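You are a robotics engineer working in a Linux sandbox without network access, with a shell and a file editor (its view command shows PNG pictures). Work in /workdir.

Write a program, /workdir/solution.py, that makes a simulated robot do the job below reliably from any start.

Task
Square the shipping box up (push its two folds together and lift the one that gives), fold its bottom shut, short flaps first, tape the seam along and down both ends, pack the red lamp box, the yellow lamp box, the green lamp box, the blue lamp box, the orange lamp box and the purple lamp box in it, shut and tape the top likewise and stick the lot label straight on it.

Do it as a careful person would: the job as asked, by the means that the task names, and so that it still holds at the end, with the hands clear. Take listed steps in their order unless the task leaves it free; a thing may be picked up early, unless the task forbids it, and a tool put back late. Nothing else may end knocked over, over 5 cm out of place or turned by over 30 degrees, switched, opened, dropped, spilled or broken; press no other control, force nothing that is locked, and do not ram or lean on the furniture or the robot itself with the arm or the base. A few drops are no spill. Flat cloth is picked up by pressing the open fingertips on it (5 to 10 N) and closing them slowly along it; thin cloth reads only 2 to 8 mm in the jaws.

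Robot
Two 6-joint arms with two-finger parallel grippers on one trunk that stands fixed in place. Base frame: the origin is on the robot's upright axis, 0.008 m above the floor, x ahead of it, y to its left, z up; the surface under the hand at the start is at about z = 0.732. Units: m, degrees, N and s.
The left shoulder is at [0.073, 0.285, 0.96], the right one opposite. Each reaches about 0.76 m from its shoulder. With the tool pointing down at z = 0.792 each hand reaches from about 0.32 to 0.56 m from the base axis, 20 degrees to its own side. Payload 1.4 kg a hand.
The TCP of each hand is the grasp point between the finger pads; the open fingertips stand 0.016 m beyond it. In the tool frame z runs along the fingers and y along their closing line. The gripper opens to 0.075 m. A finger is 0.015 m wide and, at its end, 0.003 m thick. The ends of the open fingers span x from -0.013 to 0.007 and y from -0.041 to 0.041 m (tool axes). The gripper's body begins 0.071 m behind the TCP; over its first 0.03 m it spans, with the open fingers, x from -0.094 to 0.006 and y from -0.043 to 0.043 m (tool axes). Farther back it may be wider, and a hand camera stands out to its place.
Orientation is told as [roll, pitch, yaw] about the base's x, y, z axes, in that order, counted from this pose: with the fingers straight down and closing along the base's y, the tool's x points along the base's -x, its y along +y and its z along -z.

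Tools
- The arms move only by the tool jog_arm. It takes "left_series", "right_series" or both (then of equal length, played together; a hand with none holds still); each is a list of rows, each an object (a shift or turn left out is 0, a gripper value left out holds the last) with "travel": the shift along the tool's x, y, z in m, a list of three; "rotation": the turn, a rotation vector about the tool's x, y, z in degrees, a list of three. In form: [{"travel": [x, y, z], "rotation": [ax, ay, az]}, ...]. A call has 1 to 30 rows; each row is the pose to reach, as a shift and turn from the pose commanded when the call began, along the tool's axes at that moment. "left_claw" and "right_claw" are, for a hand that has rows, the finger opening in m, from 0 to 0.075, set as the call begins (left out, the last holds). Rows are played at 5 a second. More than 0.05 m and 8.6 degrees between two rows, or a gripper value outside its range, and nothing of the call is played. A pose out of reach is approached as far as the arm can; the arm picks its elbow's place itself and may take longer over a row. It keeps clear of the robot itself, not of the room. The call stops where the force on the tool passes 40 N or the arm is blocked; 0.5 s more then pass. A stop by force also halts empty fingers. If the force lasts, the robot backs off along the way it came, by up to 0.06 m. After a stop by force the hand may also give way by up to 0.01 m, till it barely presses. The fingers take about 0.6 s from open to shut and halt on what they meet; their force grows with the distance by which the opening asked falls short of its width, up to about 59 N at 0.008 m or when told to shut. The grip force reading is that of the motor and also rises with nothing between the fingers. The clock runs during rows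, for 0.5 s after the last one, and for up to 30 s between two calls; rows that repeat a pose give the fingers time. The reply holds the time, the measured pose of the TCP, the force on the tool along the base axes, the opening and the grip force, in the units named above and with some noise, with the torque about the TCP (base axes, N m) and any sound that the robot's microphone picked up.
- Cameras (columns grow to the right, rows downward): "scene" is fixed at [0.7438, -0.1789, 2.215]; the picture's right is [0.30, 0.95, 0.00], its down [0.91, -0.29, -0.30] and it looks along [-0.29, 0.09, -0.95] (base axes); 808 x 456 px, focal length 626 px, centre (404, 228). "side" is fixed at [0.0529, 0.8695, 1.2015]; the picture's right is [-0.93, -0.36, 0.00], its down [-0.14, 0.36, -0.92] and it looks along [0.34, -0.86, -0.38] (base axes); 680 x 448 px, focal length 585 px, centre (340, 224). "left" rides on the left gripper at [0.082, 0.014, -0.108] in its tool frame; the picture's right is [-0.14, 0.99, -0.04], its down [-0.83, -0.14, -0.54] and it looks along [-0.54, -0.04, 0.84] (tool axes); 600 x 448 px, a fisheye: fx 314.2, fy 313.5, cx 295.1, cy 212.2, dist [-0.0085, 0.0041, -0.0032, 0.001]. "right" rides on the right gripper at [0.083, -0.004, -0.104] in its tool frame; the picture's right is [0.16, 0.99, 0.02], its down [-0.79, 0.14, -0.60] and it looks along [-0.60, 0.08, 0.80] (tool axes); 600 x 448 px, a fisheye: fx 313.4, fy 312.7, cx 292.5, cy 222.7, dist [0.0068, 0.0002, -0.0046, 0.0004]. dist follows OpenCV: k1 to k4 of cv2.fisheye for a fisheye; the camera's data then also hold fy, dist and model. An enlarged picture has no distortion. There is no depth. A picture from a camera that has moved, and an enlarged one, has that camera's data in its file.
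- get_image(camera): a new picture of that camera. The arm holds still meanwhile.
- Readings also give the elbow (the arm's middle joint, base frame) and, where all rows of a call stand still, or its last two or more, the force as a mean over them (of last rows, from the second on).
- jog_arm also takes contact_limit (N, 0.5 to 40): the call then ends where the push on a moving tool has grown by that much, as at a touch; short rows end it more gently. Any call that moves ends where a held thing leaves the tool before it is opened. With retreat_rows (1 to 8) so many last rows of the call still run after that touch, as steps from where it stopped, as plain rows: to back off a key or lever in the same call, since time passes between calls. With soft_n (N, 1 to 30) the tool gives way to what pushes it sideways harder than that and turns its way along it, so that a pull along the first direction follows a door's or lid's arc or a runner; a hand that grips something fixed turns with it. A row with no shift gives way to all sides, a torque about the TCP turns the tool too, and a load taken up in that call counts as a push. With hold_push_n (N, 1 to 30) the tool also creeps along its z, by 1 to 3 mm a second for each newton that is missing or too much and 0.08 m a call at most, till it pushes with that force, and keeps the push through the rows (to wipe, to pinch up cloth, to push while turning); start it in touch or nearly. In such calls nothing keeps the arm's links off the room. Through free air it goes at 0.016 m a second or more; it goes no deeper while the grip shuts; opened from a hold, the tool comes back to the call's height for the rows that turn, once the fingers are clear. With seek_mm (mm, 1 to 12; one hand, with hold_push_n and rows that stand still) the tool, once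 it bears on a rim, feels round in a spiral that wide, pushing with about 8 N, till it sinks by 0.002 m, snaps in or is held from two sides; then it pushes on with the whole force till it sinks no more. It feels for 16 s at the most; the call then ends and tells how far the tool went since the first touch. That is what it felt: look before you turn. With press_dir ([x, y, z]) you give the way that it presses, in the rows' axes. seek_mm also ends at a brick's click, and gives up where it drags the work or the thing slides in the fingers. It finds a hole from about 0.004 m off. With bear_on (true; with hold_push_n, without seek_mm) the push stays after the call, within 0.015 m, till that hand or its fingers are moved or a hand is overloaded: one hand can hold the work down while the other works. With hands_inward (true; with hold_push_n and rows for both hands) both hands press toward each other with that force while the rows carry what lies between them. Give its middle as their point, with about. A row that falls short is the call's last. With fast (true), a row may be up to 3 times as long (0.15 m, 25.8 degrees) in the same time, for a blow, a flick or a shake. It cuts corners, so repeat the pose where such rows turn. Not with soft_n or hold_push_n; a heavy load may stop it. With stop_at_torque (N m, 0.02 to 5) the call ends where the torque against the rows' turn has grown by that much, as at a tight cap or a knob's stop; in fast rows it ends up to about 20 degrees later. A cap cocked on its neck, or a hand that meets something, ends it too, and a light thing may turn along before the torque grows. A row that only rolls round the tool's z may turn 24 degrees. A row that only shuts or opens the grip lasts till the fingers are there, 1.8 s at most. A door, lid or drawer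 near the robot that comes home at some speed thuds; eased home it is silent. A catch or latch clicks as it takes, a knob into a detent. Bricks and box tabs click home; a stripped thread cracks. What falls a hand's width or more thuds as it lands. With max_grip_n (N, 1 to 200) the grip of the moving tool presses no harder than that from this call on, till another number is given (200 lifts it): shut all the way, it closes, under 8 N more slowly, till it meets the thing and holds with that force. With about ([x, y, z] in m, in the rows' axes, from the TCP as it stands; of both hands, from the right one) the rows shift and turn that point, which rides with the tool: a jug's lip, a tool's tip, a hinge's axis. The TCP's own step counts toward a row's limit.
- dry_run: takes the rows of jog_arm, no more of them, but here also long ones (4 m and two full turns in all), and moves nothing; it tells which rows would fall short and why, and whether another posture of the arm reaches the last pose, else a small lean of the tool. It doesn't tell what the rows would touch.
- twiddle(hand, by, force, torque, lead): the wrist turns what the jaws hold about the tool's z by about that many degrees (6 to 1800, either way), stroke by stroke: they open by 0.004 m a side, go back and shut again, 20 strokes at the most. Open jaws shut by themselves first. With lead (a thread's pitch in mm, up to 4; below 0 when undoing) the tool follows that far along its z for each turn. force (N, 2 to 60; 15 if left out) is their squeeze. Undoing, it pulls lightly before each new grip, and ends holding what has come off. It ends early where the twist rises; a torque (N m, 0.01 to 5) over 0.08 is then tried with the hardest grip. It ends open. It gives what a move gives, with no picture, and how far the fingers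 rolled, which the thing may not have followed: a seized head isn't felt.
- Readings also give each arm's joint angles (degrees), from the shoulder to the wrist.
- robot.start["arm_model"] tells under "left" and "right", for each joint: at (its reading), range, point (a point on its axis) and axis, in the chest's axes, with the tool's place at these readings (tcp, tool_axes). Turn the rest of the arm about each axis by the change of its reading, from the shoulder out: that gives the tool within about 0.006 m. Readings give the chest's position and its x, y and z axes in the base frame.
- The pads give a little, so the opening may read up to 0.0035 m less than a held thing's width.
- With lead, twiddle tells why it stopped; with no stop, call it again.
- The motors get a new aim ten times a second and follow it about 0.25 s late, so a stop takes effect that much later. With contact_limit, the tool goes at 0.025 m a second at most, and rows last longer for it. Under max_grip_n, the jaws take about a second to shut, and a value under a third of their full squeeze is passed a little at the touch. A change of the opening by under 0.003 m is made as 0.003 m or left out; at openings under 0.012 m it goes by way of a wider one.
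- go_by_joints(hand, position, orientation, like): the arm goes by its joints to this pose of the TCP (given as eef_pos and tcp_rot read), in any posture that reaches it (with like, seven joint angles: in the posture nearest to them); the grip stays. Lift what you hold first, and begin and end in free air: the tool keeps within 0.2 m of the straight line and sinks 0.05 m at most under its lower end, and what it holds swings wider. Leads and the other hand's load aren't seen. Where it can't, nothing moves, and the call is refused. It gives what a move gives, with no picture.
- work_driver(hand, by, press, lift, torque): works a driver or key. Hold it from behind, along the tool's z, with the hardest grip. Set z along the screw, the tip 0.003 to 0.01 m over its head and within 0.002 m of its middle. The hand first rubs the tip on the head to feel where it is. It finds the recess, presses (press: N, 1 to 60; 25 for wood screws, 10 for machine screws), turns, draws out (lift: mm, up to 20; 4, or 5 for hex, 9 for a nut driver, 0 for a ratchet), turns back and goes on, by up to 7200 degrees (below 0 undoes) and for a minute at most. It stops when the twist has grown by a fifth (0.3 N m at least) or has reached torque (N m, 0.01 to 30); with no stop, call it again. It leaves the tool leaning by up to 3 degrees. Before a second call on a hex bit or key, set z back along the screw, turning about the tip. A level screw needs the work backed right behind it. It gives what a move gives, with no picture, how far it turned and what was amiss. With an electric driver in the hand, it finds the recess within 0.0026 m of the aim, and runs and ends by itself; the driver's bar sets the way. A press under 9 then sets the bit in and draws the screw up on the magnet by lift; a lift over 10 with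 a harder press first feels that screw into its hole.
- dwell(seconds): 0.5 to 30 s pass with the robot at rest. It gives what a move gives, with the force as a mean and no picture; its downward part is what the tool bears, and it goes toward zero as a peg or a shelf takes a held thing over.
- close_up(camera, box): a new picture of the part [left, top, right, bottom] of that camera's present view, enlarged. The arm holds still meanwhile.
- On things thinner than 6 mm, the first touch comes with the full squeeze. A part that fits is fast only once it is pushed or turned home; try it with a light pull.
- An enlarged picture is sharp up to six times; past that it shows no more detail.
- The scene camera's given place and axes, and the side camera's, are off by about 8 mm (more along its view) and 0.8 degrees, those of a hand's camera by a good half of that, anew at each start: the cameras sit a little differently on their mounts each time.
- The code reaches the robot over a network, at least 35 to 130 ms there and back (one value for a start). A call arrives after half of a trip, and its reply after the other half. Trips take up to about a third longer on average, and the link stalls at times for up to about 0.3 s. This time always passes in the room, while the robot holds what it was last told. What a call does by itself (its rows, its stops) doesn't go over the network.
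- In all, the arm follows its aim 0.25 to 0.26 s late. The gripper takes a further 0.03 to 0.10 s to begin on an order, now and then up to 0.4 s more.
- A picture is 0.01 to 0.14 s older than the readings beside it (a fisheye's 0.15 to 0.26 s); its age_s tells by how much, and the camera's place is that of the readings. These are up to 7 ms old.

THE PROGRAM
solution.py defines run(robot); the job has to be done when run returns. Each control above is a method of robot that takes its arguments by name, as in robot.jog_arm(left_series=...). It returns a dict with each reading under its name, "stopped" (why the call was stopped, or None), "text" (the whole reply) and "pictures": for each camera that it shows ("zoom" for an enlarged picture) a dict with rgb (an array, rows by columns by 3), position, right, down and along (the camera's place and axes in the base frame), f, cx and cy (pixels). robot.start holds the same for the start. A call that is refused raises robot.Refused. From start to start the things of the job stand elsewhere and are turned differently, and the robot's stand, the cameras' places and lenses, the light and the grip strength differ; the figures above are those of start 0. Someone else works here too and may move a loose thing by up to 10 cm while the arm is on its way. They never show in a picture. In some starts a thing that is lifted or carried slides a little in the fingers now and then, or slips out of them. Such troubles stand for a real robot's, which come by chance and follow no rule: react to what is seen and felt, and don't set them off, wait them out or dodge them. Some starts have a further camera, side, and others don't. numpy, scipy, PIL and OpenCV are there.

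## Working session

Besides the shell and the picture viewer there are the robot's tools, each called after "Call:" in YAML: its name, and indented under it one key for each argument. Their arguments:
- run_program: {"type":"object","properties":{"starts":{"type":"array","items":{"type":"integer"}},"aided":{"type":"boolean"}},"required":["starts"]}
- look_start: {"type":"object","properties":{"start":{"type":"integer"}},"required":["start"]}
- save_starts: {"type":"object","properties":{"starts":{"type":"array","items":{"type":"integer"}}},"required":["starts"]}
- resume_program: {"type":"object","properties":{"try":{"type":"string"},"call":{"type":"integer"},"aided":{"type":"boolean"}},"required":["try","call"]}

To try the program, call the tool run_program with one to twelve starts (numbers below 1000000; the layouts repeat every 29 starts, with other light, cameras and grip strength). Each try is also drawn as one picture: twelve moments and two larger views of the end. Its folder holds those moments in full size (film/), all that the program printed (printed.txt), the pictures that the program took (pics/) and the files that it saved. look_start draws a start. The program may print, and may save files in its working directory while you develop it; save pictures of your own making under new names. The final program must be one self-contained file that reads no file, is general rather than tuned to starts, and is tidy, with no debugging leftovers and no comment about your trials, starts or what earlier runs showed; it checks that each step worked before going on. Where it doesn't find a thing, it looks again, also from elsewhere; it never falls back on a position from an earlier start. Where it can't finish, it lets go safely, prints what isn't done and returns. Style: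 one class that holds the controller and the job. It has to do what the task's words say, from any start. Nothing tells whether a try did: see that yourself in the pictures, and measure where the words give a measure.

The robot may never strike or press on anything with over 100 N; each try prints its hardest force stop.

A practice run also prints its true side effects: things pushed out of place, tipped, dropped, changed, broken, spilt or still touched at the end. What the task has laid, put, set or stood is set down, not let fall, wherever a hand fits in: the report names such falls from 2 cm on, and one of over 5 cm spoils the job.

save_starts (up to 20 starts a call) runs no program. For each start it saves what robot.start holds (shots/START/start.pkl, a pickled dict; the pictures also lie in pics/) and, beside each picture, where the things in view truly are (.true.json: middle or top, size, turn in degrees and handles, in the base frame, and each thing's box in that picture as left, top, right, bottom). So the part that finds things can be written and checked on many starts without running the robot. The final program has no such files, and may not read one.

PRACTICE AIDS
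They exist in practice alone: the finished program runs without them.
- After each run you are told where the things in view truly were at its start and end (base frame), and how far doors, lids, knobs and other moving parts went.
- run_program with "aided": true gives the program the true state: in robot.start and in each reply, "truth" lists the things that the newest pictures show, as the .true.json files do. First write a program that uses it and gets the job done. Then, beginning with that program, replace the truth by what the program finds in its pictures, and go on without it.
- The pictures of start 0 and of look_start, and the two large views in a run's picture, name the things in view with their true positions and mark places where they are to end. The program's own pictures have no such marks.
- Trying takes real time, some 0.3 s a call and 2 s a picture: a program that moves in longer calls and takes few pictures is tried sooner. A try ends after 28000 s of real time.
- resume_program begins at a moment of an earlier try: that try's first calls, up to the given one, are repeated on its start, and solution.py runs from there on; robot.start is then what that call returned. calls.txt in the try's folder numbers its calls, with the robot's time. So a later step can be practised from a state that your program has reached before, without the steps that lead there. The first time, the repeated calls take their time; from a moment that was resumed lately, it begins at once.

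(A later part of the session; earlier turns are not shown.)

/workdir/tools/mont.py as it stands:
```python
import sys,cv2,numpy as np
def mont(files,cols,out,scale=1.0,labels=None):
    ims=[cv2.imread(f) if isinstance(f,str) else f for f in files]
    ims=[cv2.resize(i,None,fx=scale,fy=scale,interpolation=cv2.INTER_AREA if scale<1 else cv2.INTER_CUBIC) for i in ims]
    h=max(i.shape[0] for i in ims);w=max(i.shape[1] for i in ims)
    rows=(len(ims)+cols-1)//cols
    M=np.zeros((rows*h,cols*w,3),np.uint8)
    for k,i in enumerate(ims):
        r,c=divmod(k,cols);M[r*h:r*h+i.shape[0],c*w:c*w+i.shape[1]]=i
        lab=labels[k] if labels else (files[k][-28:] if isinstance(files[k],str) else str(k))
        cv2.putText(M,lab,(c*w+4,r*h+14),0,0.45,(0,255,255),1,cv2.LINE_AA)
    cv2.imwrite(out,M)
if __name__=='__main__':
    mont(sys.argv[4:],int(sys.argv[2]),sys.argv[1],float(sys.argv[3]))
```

```bash
cd /workdir && cat src/60_flaps.py src/65_tape.py src/70_turn.py src/90_job.py src/99_end.py
```

```text
    # ------------------------------------------------------------------ shutting the flaps

    def on_box(self, goal, place=None):
        """An aim that is given from the middle of the box's rim, in the base frame."""
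        place = self.places["box"] if place is None else place
        R = spin(place[2] * Z)
        return Aim(vec(*place[:2], self.table + self.rim) + R @ goal.p, *(R @ part for part in goal[1:]))

    def work(self, ways, step=0.01, turn=6):
        """Like move, for aims on the box."""
        self.move({hand: [self.on_box(goal) for goal in way] for hand, way in ways.items()}, step, turn)

    def fold(self, ways, flaps, highest=0.008, step=0.01):
        """Like work, to fold the flaps to these angles. It tells whether the first hand got down and the box stayed."""
        hand, before = next(iter(ways)), self.places["box"]
        self.work(ways, step, 4)
        self.flaps = flaps
        self.follow_box()
        miss, moved = self.pose(hand).p - self.arms[hand].goal.p, (self.places["box"] - before)[:2]
        P("   miss", hand, (1000 * miss @ spin(self.places["box"][2] * Z)).round())
        self.short(str(flaps))
        return -0.014 < miss[2] < highest and np.linalg.norm(moved) < 1.7 * highest

    @staticmethod
    def slant(flap, slope, skew):
        """Tool axes with the side of the shut fingers sloping down over a flap, and skewed along its crease."""
        under = -mix(slope, Z, flap.outward)
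        R = frame(mix(FINGER_TAPER, mix(skew, mix(slope, flap.outward, -Z), flap.along), under), under)
        return R if R[:, 0] @ flap.along < 0 else R @ spin(180 * Z)

    def on_edge(self, flap, angle, force, up=0):
        """A sloping finger that presses straight down on a flap's edge folds it without pushing the box away."""
        edge = flap.crease + FLAP * mix(angle, Z, -flap.outward) + up * Z
        tip = edge + 0.027 * mix(flap.slope, flap.outward, -Z) + 0.003 * mix(flap.slope, Z, flap.outward)
        return aim(tip, self.slant(flap, flap.slope, flap.skew), -force * mix(10 * (angle < 48), Z, flap.outward), edge)

    def on_face(self, flap, angle, force, slope, skew, up=0):
        tip = flap.crease + 0.054 * mix(angle, Z, -flap.outward) + (BOARD + up) * Z
        return aim(tip, self.slant(flap, slope, skew), -force * Z)

    @staticmethod
    def bar(lean, force, along=0.02, up=0.002, swing=0):
        """The right fingertips on the back flap. As they lean over, the fingers lie across the front flap too."""
        R, point = spin(-swing * (Y + Z)) @ frame(mix(lean, -Z, Y), -X), vec(along, 0.022, up)
        return aim(point - 0.005 * R[:, 0], R, -force * Z, point)

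    def flap_strokes(self):
        """The ways of the hands that shut the flaps."""
        def short(flap):
            steps = (0, 0, 0.04), (0, 0, 0.005), (4, 8), (14, 11.5), (29, 9), (44, 7), (60, 5.5)
            return ([self.on_edge(flap, *step) for step in steps]
                    + [self.on_face(flap, angle, 5, slope, 16) for angle, slope in ((78, 45), (92, 60), (over, 68))])

        def off_short(flap):
            return [self.on_face(flap, *step) for step in ((75, 2, 68, 16), (55, 0, 65, 25), (45, 0, 60, 30, 0.01), (45, 0, 50, 35, 0.06))]

        def wing(angle, tilt, force=0, at=0, off=ZERO):
            R = spin(6 * Z) @ spin(27 * X) @ frame(mix(tilt, -Z, -X), Y)
            point = left.crease + 0.062 * mix(angle, Z, X) + vec(0, (28 - tilt) / 2500, 0.003) + off
            return aim(point + 0.008 * R[:, 0], R, -force * Z, vec(at, *point[1:]))

        right, left = Flap(vec(0.112, 0, -BOARD), X, Y, 25, 32), Flap(vec(-0.112, 0, -BOARD), -X, Y, 25, 32)
        back, front = Flap(vec(-0.068, 0.077, 0), Y, X, 20, 55), Flap(vec(-0.068, -0.077, 0), -Y, X, 25, 55)
        long = (0, 0, 0.04), (0, 0, 0.005), (5, 10), (15, 15), (30, 13), (47, 11)
        over = 108 if self.rim == ON_FLAPS else 100
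        return SimpleNamespace(
            short={"left": short(right), "right": short(left)}, off_short={"left": off_short(right), "right": off_short(left)},
            both=[wing(55, 30, off=0.05 * Z), wing(55, 25, off=0.005 * Z), wing(60, 25, 2, -0.05), wing(80, 25, 3.5, -0.05),
                  wing(90, 28, 4.5, -0.035), wing(92, 34, 5.5, -0.015), wing(92, 39, 6.3, -0.008)],
            off_both=[wing(88, 41, off=vec(*off)) for off in (ZERO, (0.012, -0.012, 0.03), (0.08, -0.035, 0.1))],
            back=[self.on_edge(back, *step) for step in long],
            back_on=[self.on_edge(back, angle, 12) for angle in (50, 55, 62)],
            back_down=[self.on_edge(back, 72, 11), self.on_face(back, 85, 9, 35, 52), self.on_face(back, 92, 9, 48, 48)],
            off_back=[self.on_face(back, 90, 0, 48, 48), self.on_face(back, 80, 0, 45, 50, 0.02), self.on_edge(back, 20, 0, 0.05)],
            hold=[self.bar(38, 0, 0.04, 0.1), self.bar(29, 0, up=0.04), self.bar(25, 0, up=0.004), self.bar(25, 11)],
            front=[self.on_edge(front, *step) for step in (*long, (65, 10))]
            + [self.on_face(front, 80, 9, 42, 52), self.on_face(front, 92, 9, 55, 48)],
            bar=[self.bar(lean, 11) for lean in (35, 50, 65, 80)],
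            off_front=[self.on_face(front, angle, 0, 55, 48, up) for angle, up in ((90, 0), (80, 0.02), (80, 0.1))])

    def crease_short_flap(self, hand, strokes):
        """Folds the short flap that lies across from a hand in so far that it springs only part way back."""
        self.approach("box", lambda place: {hand: self.on_box(strokes.short[hand][0], place)})
        folded = self.fold({hand: strokes.short[hand]}, (0, 56, 0, 56 * (hand == "right")))
        self.work({hand: strokes.off_short[hand]}, 0.015)
        return folded

    def hold_short_flaps(self, strokes):
        """Lays the side of the right hand across both short flaps."""
        self.approach("box", lambda place: {"right": self.on_box(strokes.both[0], place)})
        if self.fold({"right": strokes.both}, (0, 90, 0, 90)):
            return True
        self.work({"right": strokes.both[2::-1]})
        self.flaps = 0, 56, 0, 56
        return False

    def shut_flaps(self):
        """Folds the short flaps in and the long ones over them. The right hand stays on to hold these down."""
        strokes = self.flap_strokes()
        self.expect(any(self.crease_short_flap("left", strokes) for _ in range(3)), "the right flap doesn't fold")
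        self.stand_back("left")
        self.expect(any(self.crease_short_flap("right", strokes) for _ in range(3)), "the left flap doesn't fold")
        self.expect(any(self.hold_short_flaps(strokes) for _ in range(3)), "the short flaps don't stay down")
        self.travel("left", self.on_box(strokes.back[0]), 0)
        self.expect(self.fold({"left": strokes.back}, (0, 90, 40, 90), 0.02), "the back flap doesn't fold")
        self.work({"left": strokes.back_on, "right": strokes.off_both}, 0.015)
        self.expect(self.fold({"left": strokes.back_down}, (0, 90, 90, 90), 0.014, 0.008), "the back flap doesn't go down")
        self.travel("right", self.on_box(strokes.hold[0]), 0.02)
        self.work({"right": strokes.hold}, 0.012)
        self.work({"left": strokes.off_back}, 0.015)
        self.follow_box()
        self.travel("left", self.on_box(strokes.front[0]))
        self.expect(self.fold({"left": strokes.front}, (90, 90, 90, 90), 0.014), "the front flap doesn't fold")
        self.work({"right": strokes.bar}, 0.015)
        self.work({"left": strokes.off_front, "right": [self.bar(80, 17)] * 3}, 0.015)

    # ------------------------------------------------------------------ taping

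    def tape_strokes(self, hold):
        """The ways of the gun's roller: up the right wall, along the seam, down the left wall, and away to cut."""
        def roller(along, up, lean, force=ZERO, across=0):
            R, point = frame(-Y, mix(lean, X, Z)), vec(along, across, up)
            return aim(point + R @ (hold.p - ROLLER), R @ hold.R, force, point)

        def astride(out, up, force=ZERO):
            inward = mix(45, -Z, -X)
            return aim(vec(LENGTH / 2 + BOARD + out, 0, up) + 0.015 * inward, frame(mix(28, inward, Y), X - Z) @ spin(180 * Z), force)

        held, lifted = self.bar(80, 19, swing=13), self.bar(84, 0, 0.01, 0.016, 16)
        return SimpleNamespace(
            start=[roller(0.145, -0.03, 14), roller(0.14, -0.048, 14), roller(0.126, -0.048, 14)],
            up=[roller(0.126, up, 14, -7.5 * X) for up in (-0.048, -0.052, -0.008)],
            onto=[roller(0.127, 0.004, 14), roller(0.118, 0.027, 12), roller(0.092, 0.025, 10), roller(0.09, 0.013, 10)],
            press=[roller(0.09, 0.013, 10, -10 * Z)],
            along=[roller(along, 0.013, lean, -8 * Z) for along, lean in ((0.08, 18), (0.06, 22), (0.02, 28), (-0.09, 28))]
            + [roller(-0.09, 0.013, 42, -8 * Z)],
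            over=[roller(-0.1, 0.013, 45, -7 * Z), roller(-0.106, 0.016, 48), roller(-0.131, 0.014, 50),
                  roller(-0.131, -0.028, 52)],
            down=[roller(-0.126, up, 52, 7.5 * X) for up in (-0.028, -0.017, -0.055)],
            off=[roller(-0.126, -0.055, 52), roller(-0.145, -0.055, 45), roller(-0.16, -0.055, 25)],
            cut=[roller(along, -0.06, 40, across=0.03) for along in (-0.18, -0.2, -0.22, -0.24)],
            hold=[held], back_top=[held._replace(force=held.force + 5 * X)] * 3,
            give_way=[self.bar(82, 0, swing=16), lifted, shifted(lifted, vec(-0.01, -0.115, 0)), shifted(lifted, vec(0.02, -0.125, -0.04))],
            hold_end=[astride(0.025, 0.03), astride(-0.001, 0.004), astride(-0.001, 0, -X - 10 * Z)],
            back_end=[astride(-0.001, 0, -7 * X - 12 * Z)] * 3)

    def taping_ease(self, place, hold):
        strokes = self.tape_strokes(hold)
        aims = [self.on_box(goal, place) for goal in (*strokes.up[1:], strokes.onto[1], *strokes.press, strokes.down[-1])]
        room = min(self.room("left", goal) for goal in aims)
        if room < 0:
            return room / 8
        holder = self.balls("right", self.command("right", self.on_box(strokes.hold[0], place)), 0.02)
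        balls = self.balls("left", np.array([self.command("left", goal) for goal in aims[:4]]), 0.02, False)
        return min(1, room / 8, ball_gap(balls, holder).min() / 0.008 - 2.5)

    def work_place(self):
        """Where the box can best be shut and taped."""
        def score(numbers):
            place = vec(*numbers, 90)
            lane = rod(*(self.on_box(aim(vec(along, 0, -0.06), DOWN), place).p for along in (-0.25, 0.16)), 0.03)
            free = min(1, self.gap(wire(self.standing_box(place)[::3]), apart) / 0.03, self.on_map(self.inland, place) / 0.02 - 4,
                       self.gap(lane, (*apart, "gun")) / 0.005)
            rooms = vec(*(self.room(hand, self.on_box(goal, place)) for hand, goal in hardest))
            taping = max(self.taping_ease(place + drift, hold) for hold in self.gun_holds(True))
            return 2 * free + np.minimum(rooms / 8, 1).sum() + taping - np.abs(numbers - (0.42, 0.04, -70)) @ (2, 2, 0.005)

        strokes, apart, drift = self.flap_strokes(), ("carton", "box", "table"), vec(0.003, -0.01, 3, 0)
        hardest = [("right", goal) for goal in (strokes.short["right"][-1], *strokes.both[2::4], strokes.hold[-1])]
        hardest += [("left", goal) for goal in (*strokes.short["left"][2::6], strokes.front[3])]
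        return vec(*self.choose(score, [(0.41, 0.5), (-0.05, 0.14), (-88, -60)], 10, 6), 90)

    def unroll(self, ways, least, trouble):
        """Like work, while listening for the tape that comes off the roll."""
        before = self.heard.count("rip")
        self.work(ways, 0.006)
        P("   rips", self.heard.count("rip") - before, (1000 * self.roller_miss()).round())
        self.expect(self.heard.count("rip") - before >= least, trouble)

    def roller_miss(self):
        """How far the roller stands from its aim, along the box's axes."""
        arm, pose = self.arms["left"], self.pose("left")
        return (pose.p - arm.goal.p + (pose.R - arm.goal.R) @ arm.load.point) @ spin(self.places["box"][2] * Z)

    def roll_on_wall(self, ways):
        """Presses the roller on while the right hand backs the box, and rolls it along the wall where that is felt to be."""
        def eased(index, share):
            goals = {hand: way[index] for hand, way in ways.items()}
            return {"left": [Aim(*goals["left"][:2], share * goals["left"].force, share * goals["left"].moment)],
                    "right": [goals["right"]._replace(force=goals["right"].force * (share, 1, 1))]}

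        for share in (0.3, 0.65, 1):
            self.work(eased(0, share))
            P("   press", (1000 * self.roller_miss()).round(), (1000 * (self.pose("right").p - self.arms["right"].goal.p) @ spin(self.places["box"][2] * Z)).round(), self.heard.count("rip"))
        felt = self.roller_miss()[0] * mix(self.places["box"][2], X, Y)
        self.note("box", self.places["box"] + (*felt, 0))
        self.unroll(ways, 1, "the tape doesn't stick on the end")
        for share in (0.5, 0):
            self.work(eased(-1, share))

    def tape(self):
        """Tapes the seam and both ends while the right hand holds the box."""
        def ease(hold):
            return 2 * self.taping_ease(self.places["box"], hold) + max(0, self.gun_ease(self.places["gun"], hold))

        self.stand_back("left")
        self.follow_box()
        hold = max(self.gun_holds(True), key=ease)
        if self.gun_ease(self.places["gun"], hold) < 0.5:
            self.shift_gun(self.parking_place(hold))
        self.take_gun(hold)
        self.work({"right": self.tape_strokes(hold).hold})
        self.follow_box()
        self.travel("left", self.on_box(self.tape_strokes(hold).start[0]))
        strokes = self.tape_strokes(self.present_hold("left"))
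        self.work({"left": strokes.start})
        self.roll_on_wall({"left": strokes.up})
        self.work({"left": strokes.onto})
        self.unroll({"left": strokes.press}, 0, "")
        self.expect(self.roller_miss()[2] > -0.012, "the roller doesn't get onto the box")
        self.work({"right": strokes.give_way}, 0.015)
        self.unroll({"left": strokes.along}, 4, "the tape doesn't stick on the seam")
        self.follow_box()
        self.travel("right", self.on_box(strokes.hold_end[0]), 0.035)
        self.look("right")
        self.work({"right": strokes.hold_end})
        self.unroll({"left": strokes.over}, 0, "")
        self.peek("over")
        self.roll_on_wall({"left": strokes.down, "right": strokes.back_end})
        self.peek("far wall")
        self.work({"left": strokes.off})
        cuts = self.heard.count("snap")
        for goal in strokes.cut:
            if self.heard.count("snap") == cuts:
                self.work({"left": [goal]})
        self.expect(self.heard.count("snap") > cuts, "the tape isn't cut")
        self.work({"right": strokes.hold_end[::-1]})
        self.stand_back("right")
        self.set_down("left", self.places["gun"], 0.05)
        self.peek("taped")

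    # ------------------------------------------------------------------ turning the box over and sliding it

    def end_aims(self, place, across, up, squeeze=0, out=0, down=0):
        """Aims with the shut fingertips against the two end walls, at a point across the box and up from the table."""
        u, a, toward = mix(place[2], X, Y), mix(place[2], Y, -X), mix((place[2] - 90) / 2, X, Y)
        point, ahead = vec(*place[:2], self.table + up) + across * a, mix(75, np.cross(Z, toward), -Z)
        return {hand: aim(point - side * (LENGTH / 2 + 0.007 + out) * u,
                          frame(mix(48, side * toward, ahead), -toward) @ spin(-25 * side * Z), side * squeeze * u - down * Z)
                for hand, side in SIDE.items()}

    def clasp_box(self, across, up, squeeze):
        place = self.approach("box", lambda place: self.end_aims(place, across, up + 0.02, out=0.03))
        self.move_both([self.end_aims(place, across, up, out=out) for out in (0.012, 0)])
        self.move_both([self.end_aims(place, across, up, share * squeeze) for share in (0.3, 0.6, 1)])
        apart = np.linalg.norm(self.pose("left").p - self.pose("right").p)
        P("   apart", apart)
        self.expect(abs(apart - LENGTH - 0.012) < 0.015, "the hands get no hold of the box")
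        return place

    def let_go_of_box(self, place, across, up):
        self.move_both([self.end_aims(place, across, up, 5), self.end_aims(place, across, up),
                        self.end_aims(place, across, up, out=0.015), self.end_aims(place, across, up + 0.02, out=0.035)])
        self.note("box", vec(*place[:3], 90))
        for hand in HANDS:
            self.stand_back(hand)
        self.locate("box", "left")

    def turn_over(self):
        """Lifts the box below its middle, so that it swings over between the fingertips, and rolls it onto its bottom."""
        across, up = 0.03, ON_FLAPS / 2
        place = self.clasp_box(-across, up, 12)
        self.move_both([self.end_aims(place, *point, 12) for point in ((-0.015, 0.12), (0, 0.14), (0, 0.165))], 0.006)
        self.peek("lifted")
        edge, radius = -WIDTH / 2 - BOARD, np.hypot(WIDTH / 2 + BOARD + across, up)
        arc = [vec(edge, 0) + radius * mix(angle, X, Y)[:2] for angle in (80, 70, 60, 50)]
        self.move_both([self.end_aims(place, arc[0][0], 0.165, 12)])
        self.peek("back")
        self.move_both([self.end_aims(place, *point, 12) for point in (*arc, (across, up))], 0.006)
        self.peek("set")
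        self.rim, self.flaps = ON_BOTTOM, (0, 0, 0, 0)
        self.let_go_of_box(place, across, up)

    # ------------------------------------------------------------------ the job

    def steps(self):
        return [("find the things", self.survey),
                ("lay the tape gun ready", lambda: self.shift_gun(self.parking_place())),
                ("square the box up", self.square_up),
                ("stand it on its head", self.stand_up),
                ("fold its bottom shut", self.shut_flaps),
                ("tape its bottom", self.tape),
                ("turn it over", self.turn_over)]


def run(robot):
    BoxPacker(robot).run()
```

```bash
cd /workdir && ls runs | tail -5; ls runs/090_start6 runs/090_start6/film runs/090_start6/pics | head -80; sed -n 160,200p runs/090_start6/calls.txt | cut -c1-220; cat tools/dev.py tools/go.py
```

```text
086_start6
087_start6
088_start6
089_start6
090_start6
runs/090_start6:
calls.txt
film
film.png
log.pkl
out.txt
pics
printed.txt
solution.py

runs/090_start6/film:
00_246s.png
01_260s.png
02_276s.png
03_276s.png
04_291s.png
05_306s.png
06_323s.png
07_340s.png
08_359s.png
09_359s.png
10_388s.png
11_402s.png

runs/090_start6/pics:
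160_zoom.json
160_zoom.png
162_zoom.json
162_zoom.png
164_zoom.json
164_zoom.png
169_zoom.json
169_zoom.png
171_zoom.json
171_zoom.png
175_zoom.json
175_zoom.png
177_zoom.json
177_zoom.png
180_zoom.json
180_zoom.png
184_zoom.json
184_zoom.png
189_zoom.json
189_zoom.png
192_zoom.json
192_zoom.png
197_zoom.json
197_zoom.png
200_left.json
200_left.png
204_left.json
204_left.png
210_left.json
210_left.png
219_left.json
219_left.png
223_left.json
223_left.png
226_zoom.json
226_zoom.png
234_left.json
234_left.png
160 326.0 s close_up
161 332.2 s jog_arm
162 333.3 s dwell
163 333.4 s get_image
164 335.8 s jog_arm
165 337.3 s jog_arm
166 338.4 s dwell
167 338.5 s get_image
168 340.1 s jog_arm
169 350.1 s jog_arm
170 352.6 s jog_arm
171 353.8 s dwell
172 353.9 s get_image
173 355.0 s jog_arm
174 356.2 s jog_arm
175 357.0 s jog_arm
176 359.3 s jog_arm
177 361.1 s jog_arm
178 367.9 s jog_arm
179 369.0 s dwell
180 369.1 s get_image
181 371.6 s jog_arm
182 373.0 s jog_arm
183 374.1 s dwell
184 374.2 s get_image
185 375.8 s jog_arm
186 377.3 s jog_arm
187 377.4 s close_up
188 388.0 s jog_arm
189 389.4 s dwell
190 396.0 s jog_arm
191 398.2 s jog_arm
192 399.0 s go_by_joints
193 400.1 s dwell
194 400.3 s get_image
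195 402.0 s jog_arm
"""dev.py script [runprefix call|tag]: builds solution.py = src + harness + dev/script.py"""
import sys,glob,pickle,base64,os; sys.path[:0]=['/workdir/tools']; import build
def text(script,state=None):
    return build.source()+open('/workdir/tools/harness.py').read()+f'STATE={state and base64.b64encode(state)!r}\n'+(open('/workdir/tools/logs.py').read() if os.path.exists('/workdir/tools/logs.py') else '')+open(f'/workdir/dev/{script}.py').read()
def getstate(run,key):
    d=glob.glob(f'/workdir/runs/{run}')+glob.glob(f'/workdir/runs/{run}*'); S=pickle.load(open(d[0]+'/log.pkl','rb'))['states']; n=int(key) if str(key).isdigit() else S[key]
    return d[0],n,S[n]
if __name__=='__main__':
    st=None
    if len(sys.argv)>2: d,n,st=getstate(*sys.argv[2:4]); print(d,n)
    open('/workdir/solution.py','w').write(text(sys.argv[1],st))
"""go.py UNTIL [run key]: dev build that does the job's steps up to UNTIL"""
import sys; import dev
st=None
if len(sys.argv)>2: d,n,st=dev.getstate(*sys.argv[2:4]); print(d,n)
open('/workdir/solution.py','w').write(dev.text('d4',st)+f'\nUNTIL={sys.argv[1]}\n')
```

```bash
cd /workdir && tail -40 runs/090_start6/printed.txt | cut -c1-300; cat tools/st.py tools/out.sh
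```

```text
"""st.py run call...: measured poses against the aims at these calls"""
from off import *
run=sys.argv[1]
for k in sys.argv[2:]:
    try: d,n,st=dev.getstate(run,k)
    except KeyError: continue
    b=Dev(SimpleNamespace(start={}),pickle.loads(zlib.decompress(st)))
    print(n,*[f"{h[0]} {((b.pose(h).p-b.table*Z)*1000).round(1)} e{((b.pose(h).p-b.arms[h].goal.p)*1000).round(1)} r{unspin(b.pose(h).R@b.arms[h].goal.R.T).round()} w{b.opening(h)*1000:.0f}" for h in HANDS])
#!/bin/bash
# out.sh [run prefix] : compact log of the last run(s)
cd /workdir; p=${1:-$(ls runs | tail -1 | cut -c1-3)}
for r in runs/$p*; do echo "## $r"; grep -v '^  File\|^    [ ~^a-z]\|done:\|reach (travel)' $r/out.txt | sed 's/ T: [^)]*\] -\?[0-9.]* / /; s/  */ /g' | cut -c1-${2:-150}; done
```

```bash
cd /workdir && cat tools/harness.py dev/d4.py; cat runs/090_start6/out.txt | cut -c1-250 | tail -50
```

```text
# ======================================================================= dev harness
import pickle, base64, zlib, traceback, time
np.set_printoptions(precision=4, suppress=True, linewidth=190)
_out = open('out.txt', 'w')
def P(*a): print(*a, file=_out, flush=True)
def _pack(o):
    if isinstance(o, Aim): return ('__Aim', tuple(o))
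    if isinstance(o, Block): return ('__Block', tuple(o))
    if isinstance(o, SimpleNamespace): return ('__NS', _pack(vars(o)))
    if isinstance(o, dict): return {k: _pack(v) for k, v in o.items()}
    if isinstance(o, (list, tuple)): return type(o)(_pack(v) for v in o)
    return o
def _unpack(o):
    if isinstance(o, tuple) and len(o) == 2 and isinstance(o[0], str) and o[0].startswith('__'):
        return Aim(*o[1]) if o[0] == '__Aim' else Block(*o[1]) if o[0] == '__Block' else SimpleNamespace(**_unpack(o[1]))
    if isinstance(o, dict): return {k: _unpack(v) for k, v in o.items()}
    if isinstance(o, (list, tuple)): return type(o)(_unpack(v) for v in o)
    return o
class Halt(BaseException): pass
class Dev(BoxPacker):
    def __init__(s, robot, state=None):
        s.views = []; s.states = {}; s.truth = {t['name']: t for t in robot.start.get('truth', [])}; s.fresh = {}; s.n = 0
        if state: s.__dict__.update(_unpack(state)); s.robot = robot
        else: BoxPacker.__init__(s, robot)
        for l in s.lenses.values():
            if 'shape' in l: l['rgb'] = np.zeros(l['shape'], np.uint8)
    def state(s):
        d = {k: v for k, v in vars(s).items() if k not in ('robot', 'views', 'states') and not callable(v)}
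        d['reply'] = {k: v for k, v in s.reply.items() if k not in ('pictures', 'truth')}
        d['lenses'] = {c: dict({k: v for k, v in l.items() if k != 'rgb'}, shape=l['rgb'].shape) for c, l in s.lenses.items()}
        return zlib.compress(pickle.dumps(_pack(d)))
    def mark(s, tag=''):
        s.states[s.n] = s.state()
        if tag: P(f'== [{s.n}] t={s.reply.get("clock")} {tag}'); s.states[tag] = s.n
    def call(s, tool, **k):
        s.n += 1
        try: r = BoxPacker.call(s, tool, **k)
        except s.robot.Refused as e: P(f'[{s.n}] REFUSED', tool, str(e)[:150]); raise
        if 'truth' in r: s.fresh = {t['name']: t for t in r['truth']}; s.truth.update(s.fresh)
        for l in r['text'].split('\n'):
            if any(w in l for w in ('stopped', 'out of reach', 'leant')) or ('heard' in l and l.strip('heard: rip,')): P(f'[{s.n}] !!', l[:170])
        return r
    def look(s, *a, **k):
        v = BoxPacker.look(s, *a, **k); v.n = s.n
        s.views.append(_pack(SimpleNamespace(**{k: x for k, x in vars(v).items() if k != 'rgb'}, truth=s.fresh))); s.mark()
        return v
    def command(s, hand, goal):
        q = BoxPacker.command(s, hand, goal); r = s.room(hand, goal)
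        if r < getattr(s, 'worst', (0,))[0]: s.worst = (round(r, 1), hand, s.posture(hand, goal)[0].round())
        return q
    def move(s, *a, **k):
        s.worst = (0,); BoxPacker.move(s, *a, **k); s.mark()
        if s.worst[0] < -2: P(f'[{s.n}] reach', *s.worst)
    def travel(s, *a, **k):
        s.worst = (0,); BoxPacker.travel(s, *a, **k); s.mark()
        if s.worst[0] < -2: P(f'[{s.n}] reach (travel)', *s.worst)
    def short(s, tag=''):
        t = s.fresh; b = t.get('shipping box', {})
        P(f'  [{s.n}] {tag} T:', b.get('centre'), b.get('yaw'), b.get('tilt'), 'in', t.get('shipping box inside', {}).get('top'), 'th', [v['now'] for k, v in t.items() if 'wall' in k][:2],
          ' '.join(k[13] + k.split()[3][0] + '=' + str(int(v['now'])) for k, v in sorted(t.items()) if 'flap' in k))
    def peek(s, tag='', at=None, size=0.16, camera='side'):
        at = vec(0.44, 0.03, 0.85) if at is None else at
        s.look(camera if camera in s.lenses else 'scene', corners(Block(at, np.eye(3), np.full(3, size)))); s.short(tag)
    def dump(s): pickle.dump(dict(views=s.views, states=s.states), open('log.pkl', 'wb'))
def run(robot):
    s = Dev(robot, STATE and pickle.loads(zlib.decompress(base64.b64decode(STATE))))
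    try: main(s)
    except BaseException: P('ABORT', traceback.format_exc()[-900:])
    s.mark('end'); s.dump()
def main(s):
    if s.rim is None: s.rim=ON_FLAPS; s.flaps=0,0,0,0
    s.done=getattr(s,'done',0)
    for i,(what,step) in list(enumerate(s.steps()))[s.done:UNTIL]:
        t=time.process_time(); step(); s.done=i+1; s.mark(f's{i+1}'); P('   done:',what,'cpu',round(time.process_time()-t))
   box [  0.4529   0.0468 -75.9114  87.2495] 0.9
   miss right [-7. -1.  1.]
  [138] (0, 56, 0, 56) T: [0.379, 0.032, 0.866] -76.0 90 in [0.453, 0.05, 0.915] th [87.4, 92.6] bb=0 fb=0 lb=115 lt=1 rb=55
[139] reach -25.3 right [45. 65. 14. 83. 92. 32.]
   box [  0.4525   0.0457 -75.7402  86.982 ] 0.98
   box [  0.4522   0.0439 -75.4877  87.053 ] 0.95
   miss right [-1. -2. -0.]
  [143] (0, 90, 0, 90) T: [0.378, 0.029, 0.866] -76.0 90 in [0.452, 0.048, 0.915] th [87.4, 92.6] bb=0 fb=-1 lb=92 lt=1 rb=100
   box [  0.4525   0.0412 -75.7289  89.0096] 0.84
   miss left [-2. -1.  2.]
  [146] (0, 90, 40, 90) T: [0.378, 0.029, 0.866] -76.0 90 in [0.453, 0.048, 0.915] th [87.4, 92.6] bb=43 fb=-4 lb=92 lt=1 rb=100
   box [  0.4446   0.034  -71.5957  86.2688] 0.85
   miss left [-2. 14. 10.]
  [149] (0, 90, 90, 90) T: [0.372, 0.015, 0.866] -73.0 90 in [0.445, 0.038, 0.915] th [87.4, 92.6] bb=66 fb=-1 lb=87 lt=1 rb=89
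   box [  0.4467   0.0348 -72.6675  87.4489] 0.81
[154] reach (travel) -22.7 left [ 14.  28.  35. 109.  26. -12.]
   box [  0.4461   0.0346 -72.2366  87.1707] 1.02
   miss left [ -4. -16.   2.]
  [156] (90, 90, 90, 90) T: [0.371, 0.015, 0.866] -73.0 90 in [0.444, 0.038, 0.915] th [87.4, 92.6] bb=90 fb=90 lb=90 rb=90
== [158] t=322.8 s5
   done: fold its bottom shut cpu 3
   box [  0.4479   0.0352 -72.7289  87.4343] 0.99
   seat gun [ 0.0073  0.0004 -0.0057  0.5792] 0.86
[170] reach (travel) -20.0 left [ 15.  65.  14.  85. 131.  69.]
   seat gun [ 0.0069  0.0004 -0.006   0.3026] 0.89
[178] reach (travel) -39.2 left [  15.   62.   14.  100.  101. -106.]
   seat gun [0.0016 0.0012 0.0029 3.6131] 0.73
   box [  0.4515   0.0363 -72.5206  87.2489] 0.8
[188] !! stopped in row 10 (left hand): the held thing left the tool; the commanded pose is now the measured one
[192] reach (travel) -135.7 left [  16.   44.   14.  118.  101. -106.]
   seat gun [0.0016 0.0012 0.0029 3.6131] 0.0
ABORT Traceback (most recent call last):
  File "solution.py", line 1724, in run
    try: main(s)
         ~~~~^^^
  File "solution.py", line 1732, in main
    t=time.process_time(); step(); s.done=i+1; s.mark(f's{i+1}'); P('   done:',what,'cpu',round(time.process_time()-t))
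                           ~~~~^^
  File "solution.py", line 1576, in tape
    self.roll_on_wall({"left": strokes.up})
    ~~~~~~~~~~~~~~~~~^^^^^^^^^^^^^^^^^^^^^^
  File "solution.py", line 1552, in roll_on_wall
    self.work(eased(0, share))
              ~~~~~^^^^^^^^^^
  File "solution.py", line 1549, in eased
    "right": [goals["right"]._replace(force=goals["right"].force * (share, 1, 1))]}
              ~~~~~^^^^^^^^^
KeyError: 'right'

== [195] t=402.0 end
```

View /workdir/runs/090_start6/film.png

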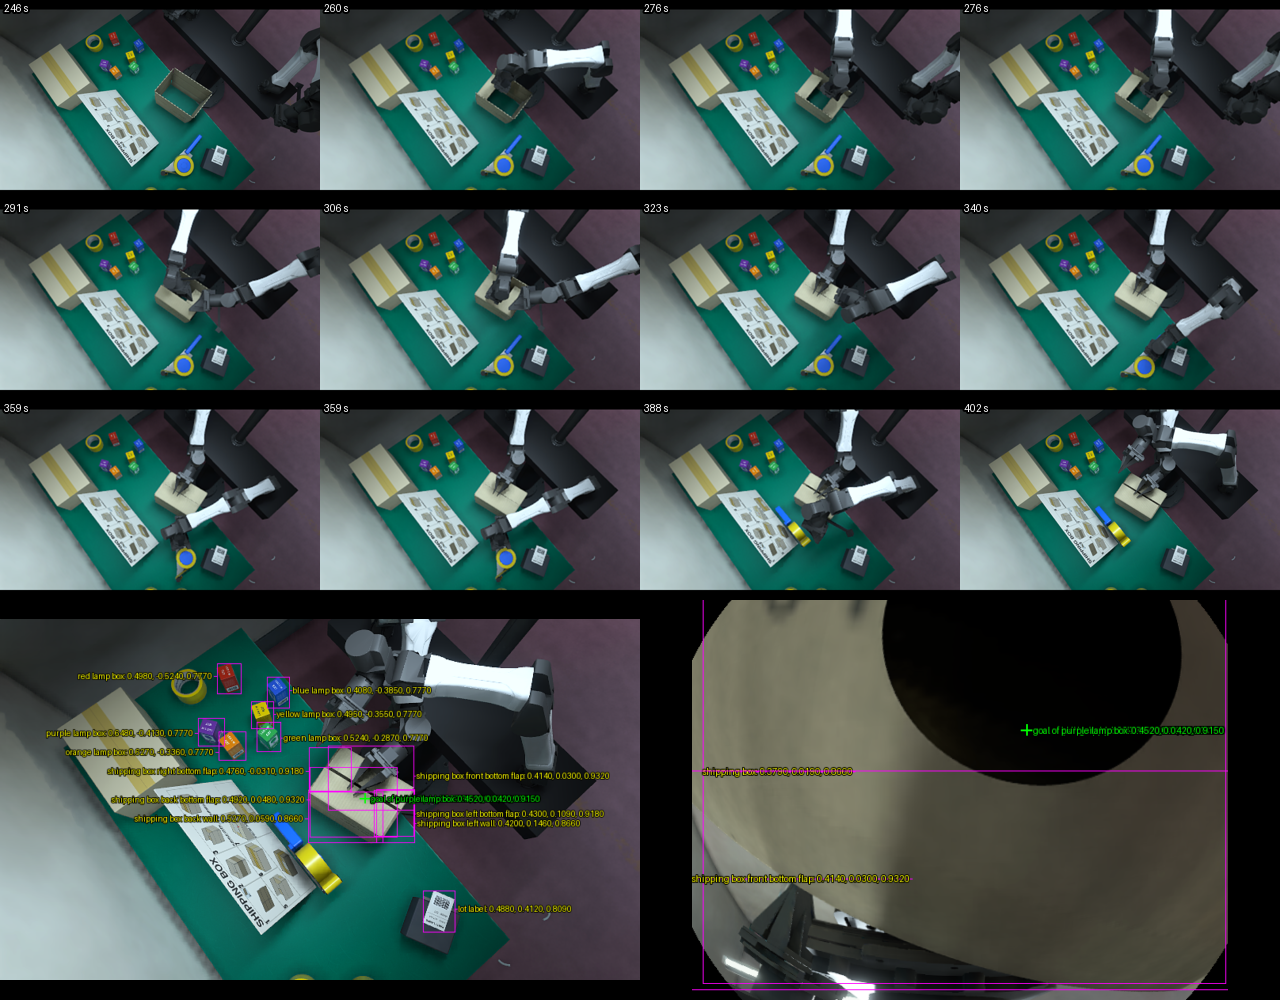

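```bash
cd /workdir && ./py tools/st.py 090 164 167 168 180 181 184 185 186 187 192; ./py tools/mont.py view/a.png 2 1 runs/090_start6/pics/204_left.png runs/090_start6/pics/219_left.png runs/090_start6/pics/223_left.png runs/090_start6/pics/226_zoom.png; cat runs/090_start6/printed.txt | head
```

```text
164 l [603.6 293.3  16.4] e[ 0.7 -0.3  2.9] r[-0. -0. -0.] w50 r [471.5  20.2 186.5] e[-2.5 -2.4 -7.9] r[-1.  1. -0.] w20
167 l [603.4 293.4  16.3] e[ 0.5 -0.2  2.8] r[-0. -0. -0.] w22 r [471.5  20.2 186.5] e[-2.5 -2.4 -7.9] r[-1.  1. -0.] w20
168 l [607.4 293.8  56.1] e[4.6 0.2 2.6] r[-0. -1. -0.] w22 r [471.5  20.2 186.5] e[-2.5 -2.4 -7.9] r[-1.  1. -0.] w20
180 l [613.2 234.1  93.3] e[1.1 1.6 3.9] r[ 0. -1.  0.] w50 r [471.6  20.3 186.4] e[-2.4 -2.2 -8. ] r[-1.  1.  0.] w20
181 l [611.4 224.6  13.7] e[0.7 0.7 4.4] r[ 0. -0.  0.] w50 r [471.6  20.3 186.4] e[-2.4 -2.2 -8. ] r[-1.  1.  0.] w20
184 l [610.1 224.7   8.9] e[-0.7  0.8 -0.5] r[ 0. -0.  0.] w22 r [471.6  20.3 186.4] e[-2.4 -2.2 -8. ] r[-1.  1.  0.] w20
185 l [613.4 225.1  48. ] e[ 2.7  1.1 -1.4] r[ 0. -1.  0.] w22 r [471.6  20.3 186.5] e[-2.4 -2.2 -7.9] r[-1.  1.  0.] w20
186 l [613.3 225.2  47.5] e[ 2.6  1.2 -1.9] r[ 0. -1.  0.] w22 r [474.2  23.5 189. ] e[-1.3 -0.3 -5.3] r[1. 1. 0.] w20
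187 l [613.3 225.2  47.5] e[ 2.6  1.2 -1.9] r[ 0. -1.  0.] w22 r [474.2  23.5 189. ] e[-1.3 -0.3 -5.3] r[1. 1. 0.] w20
192 l [513.2 -83.8 393.4] e[ 2.4  2.9 43.4] r[-7. -6.  2.] w0 r [481.4  27.3 216.4] e[-0.3 -0.3 -1.6] r[-0.  0. -0.] w20
```

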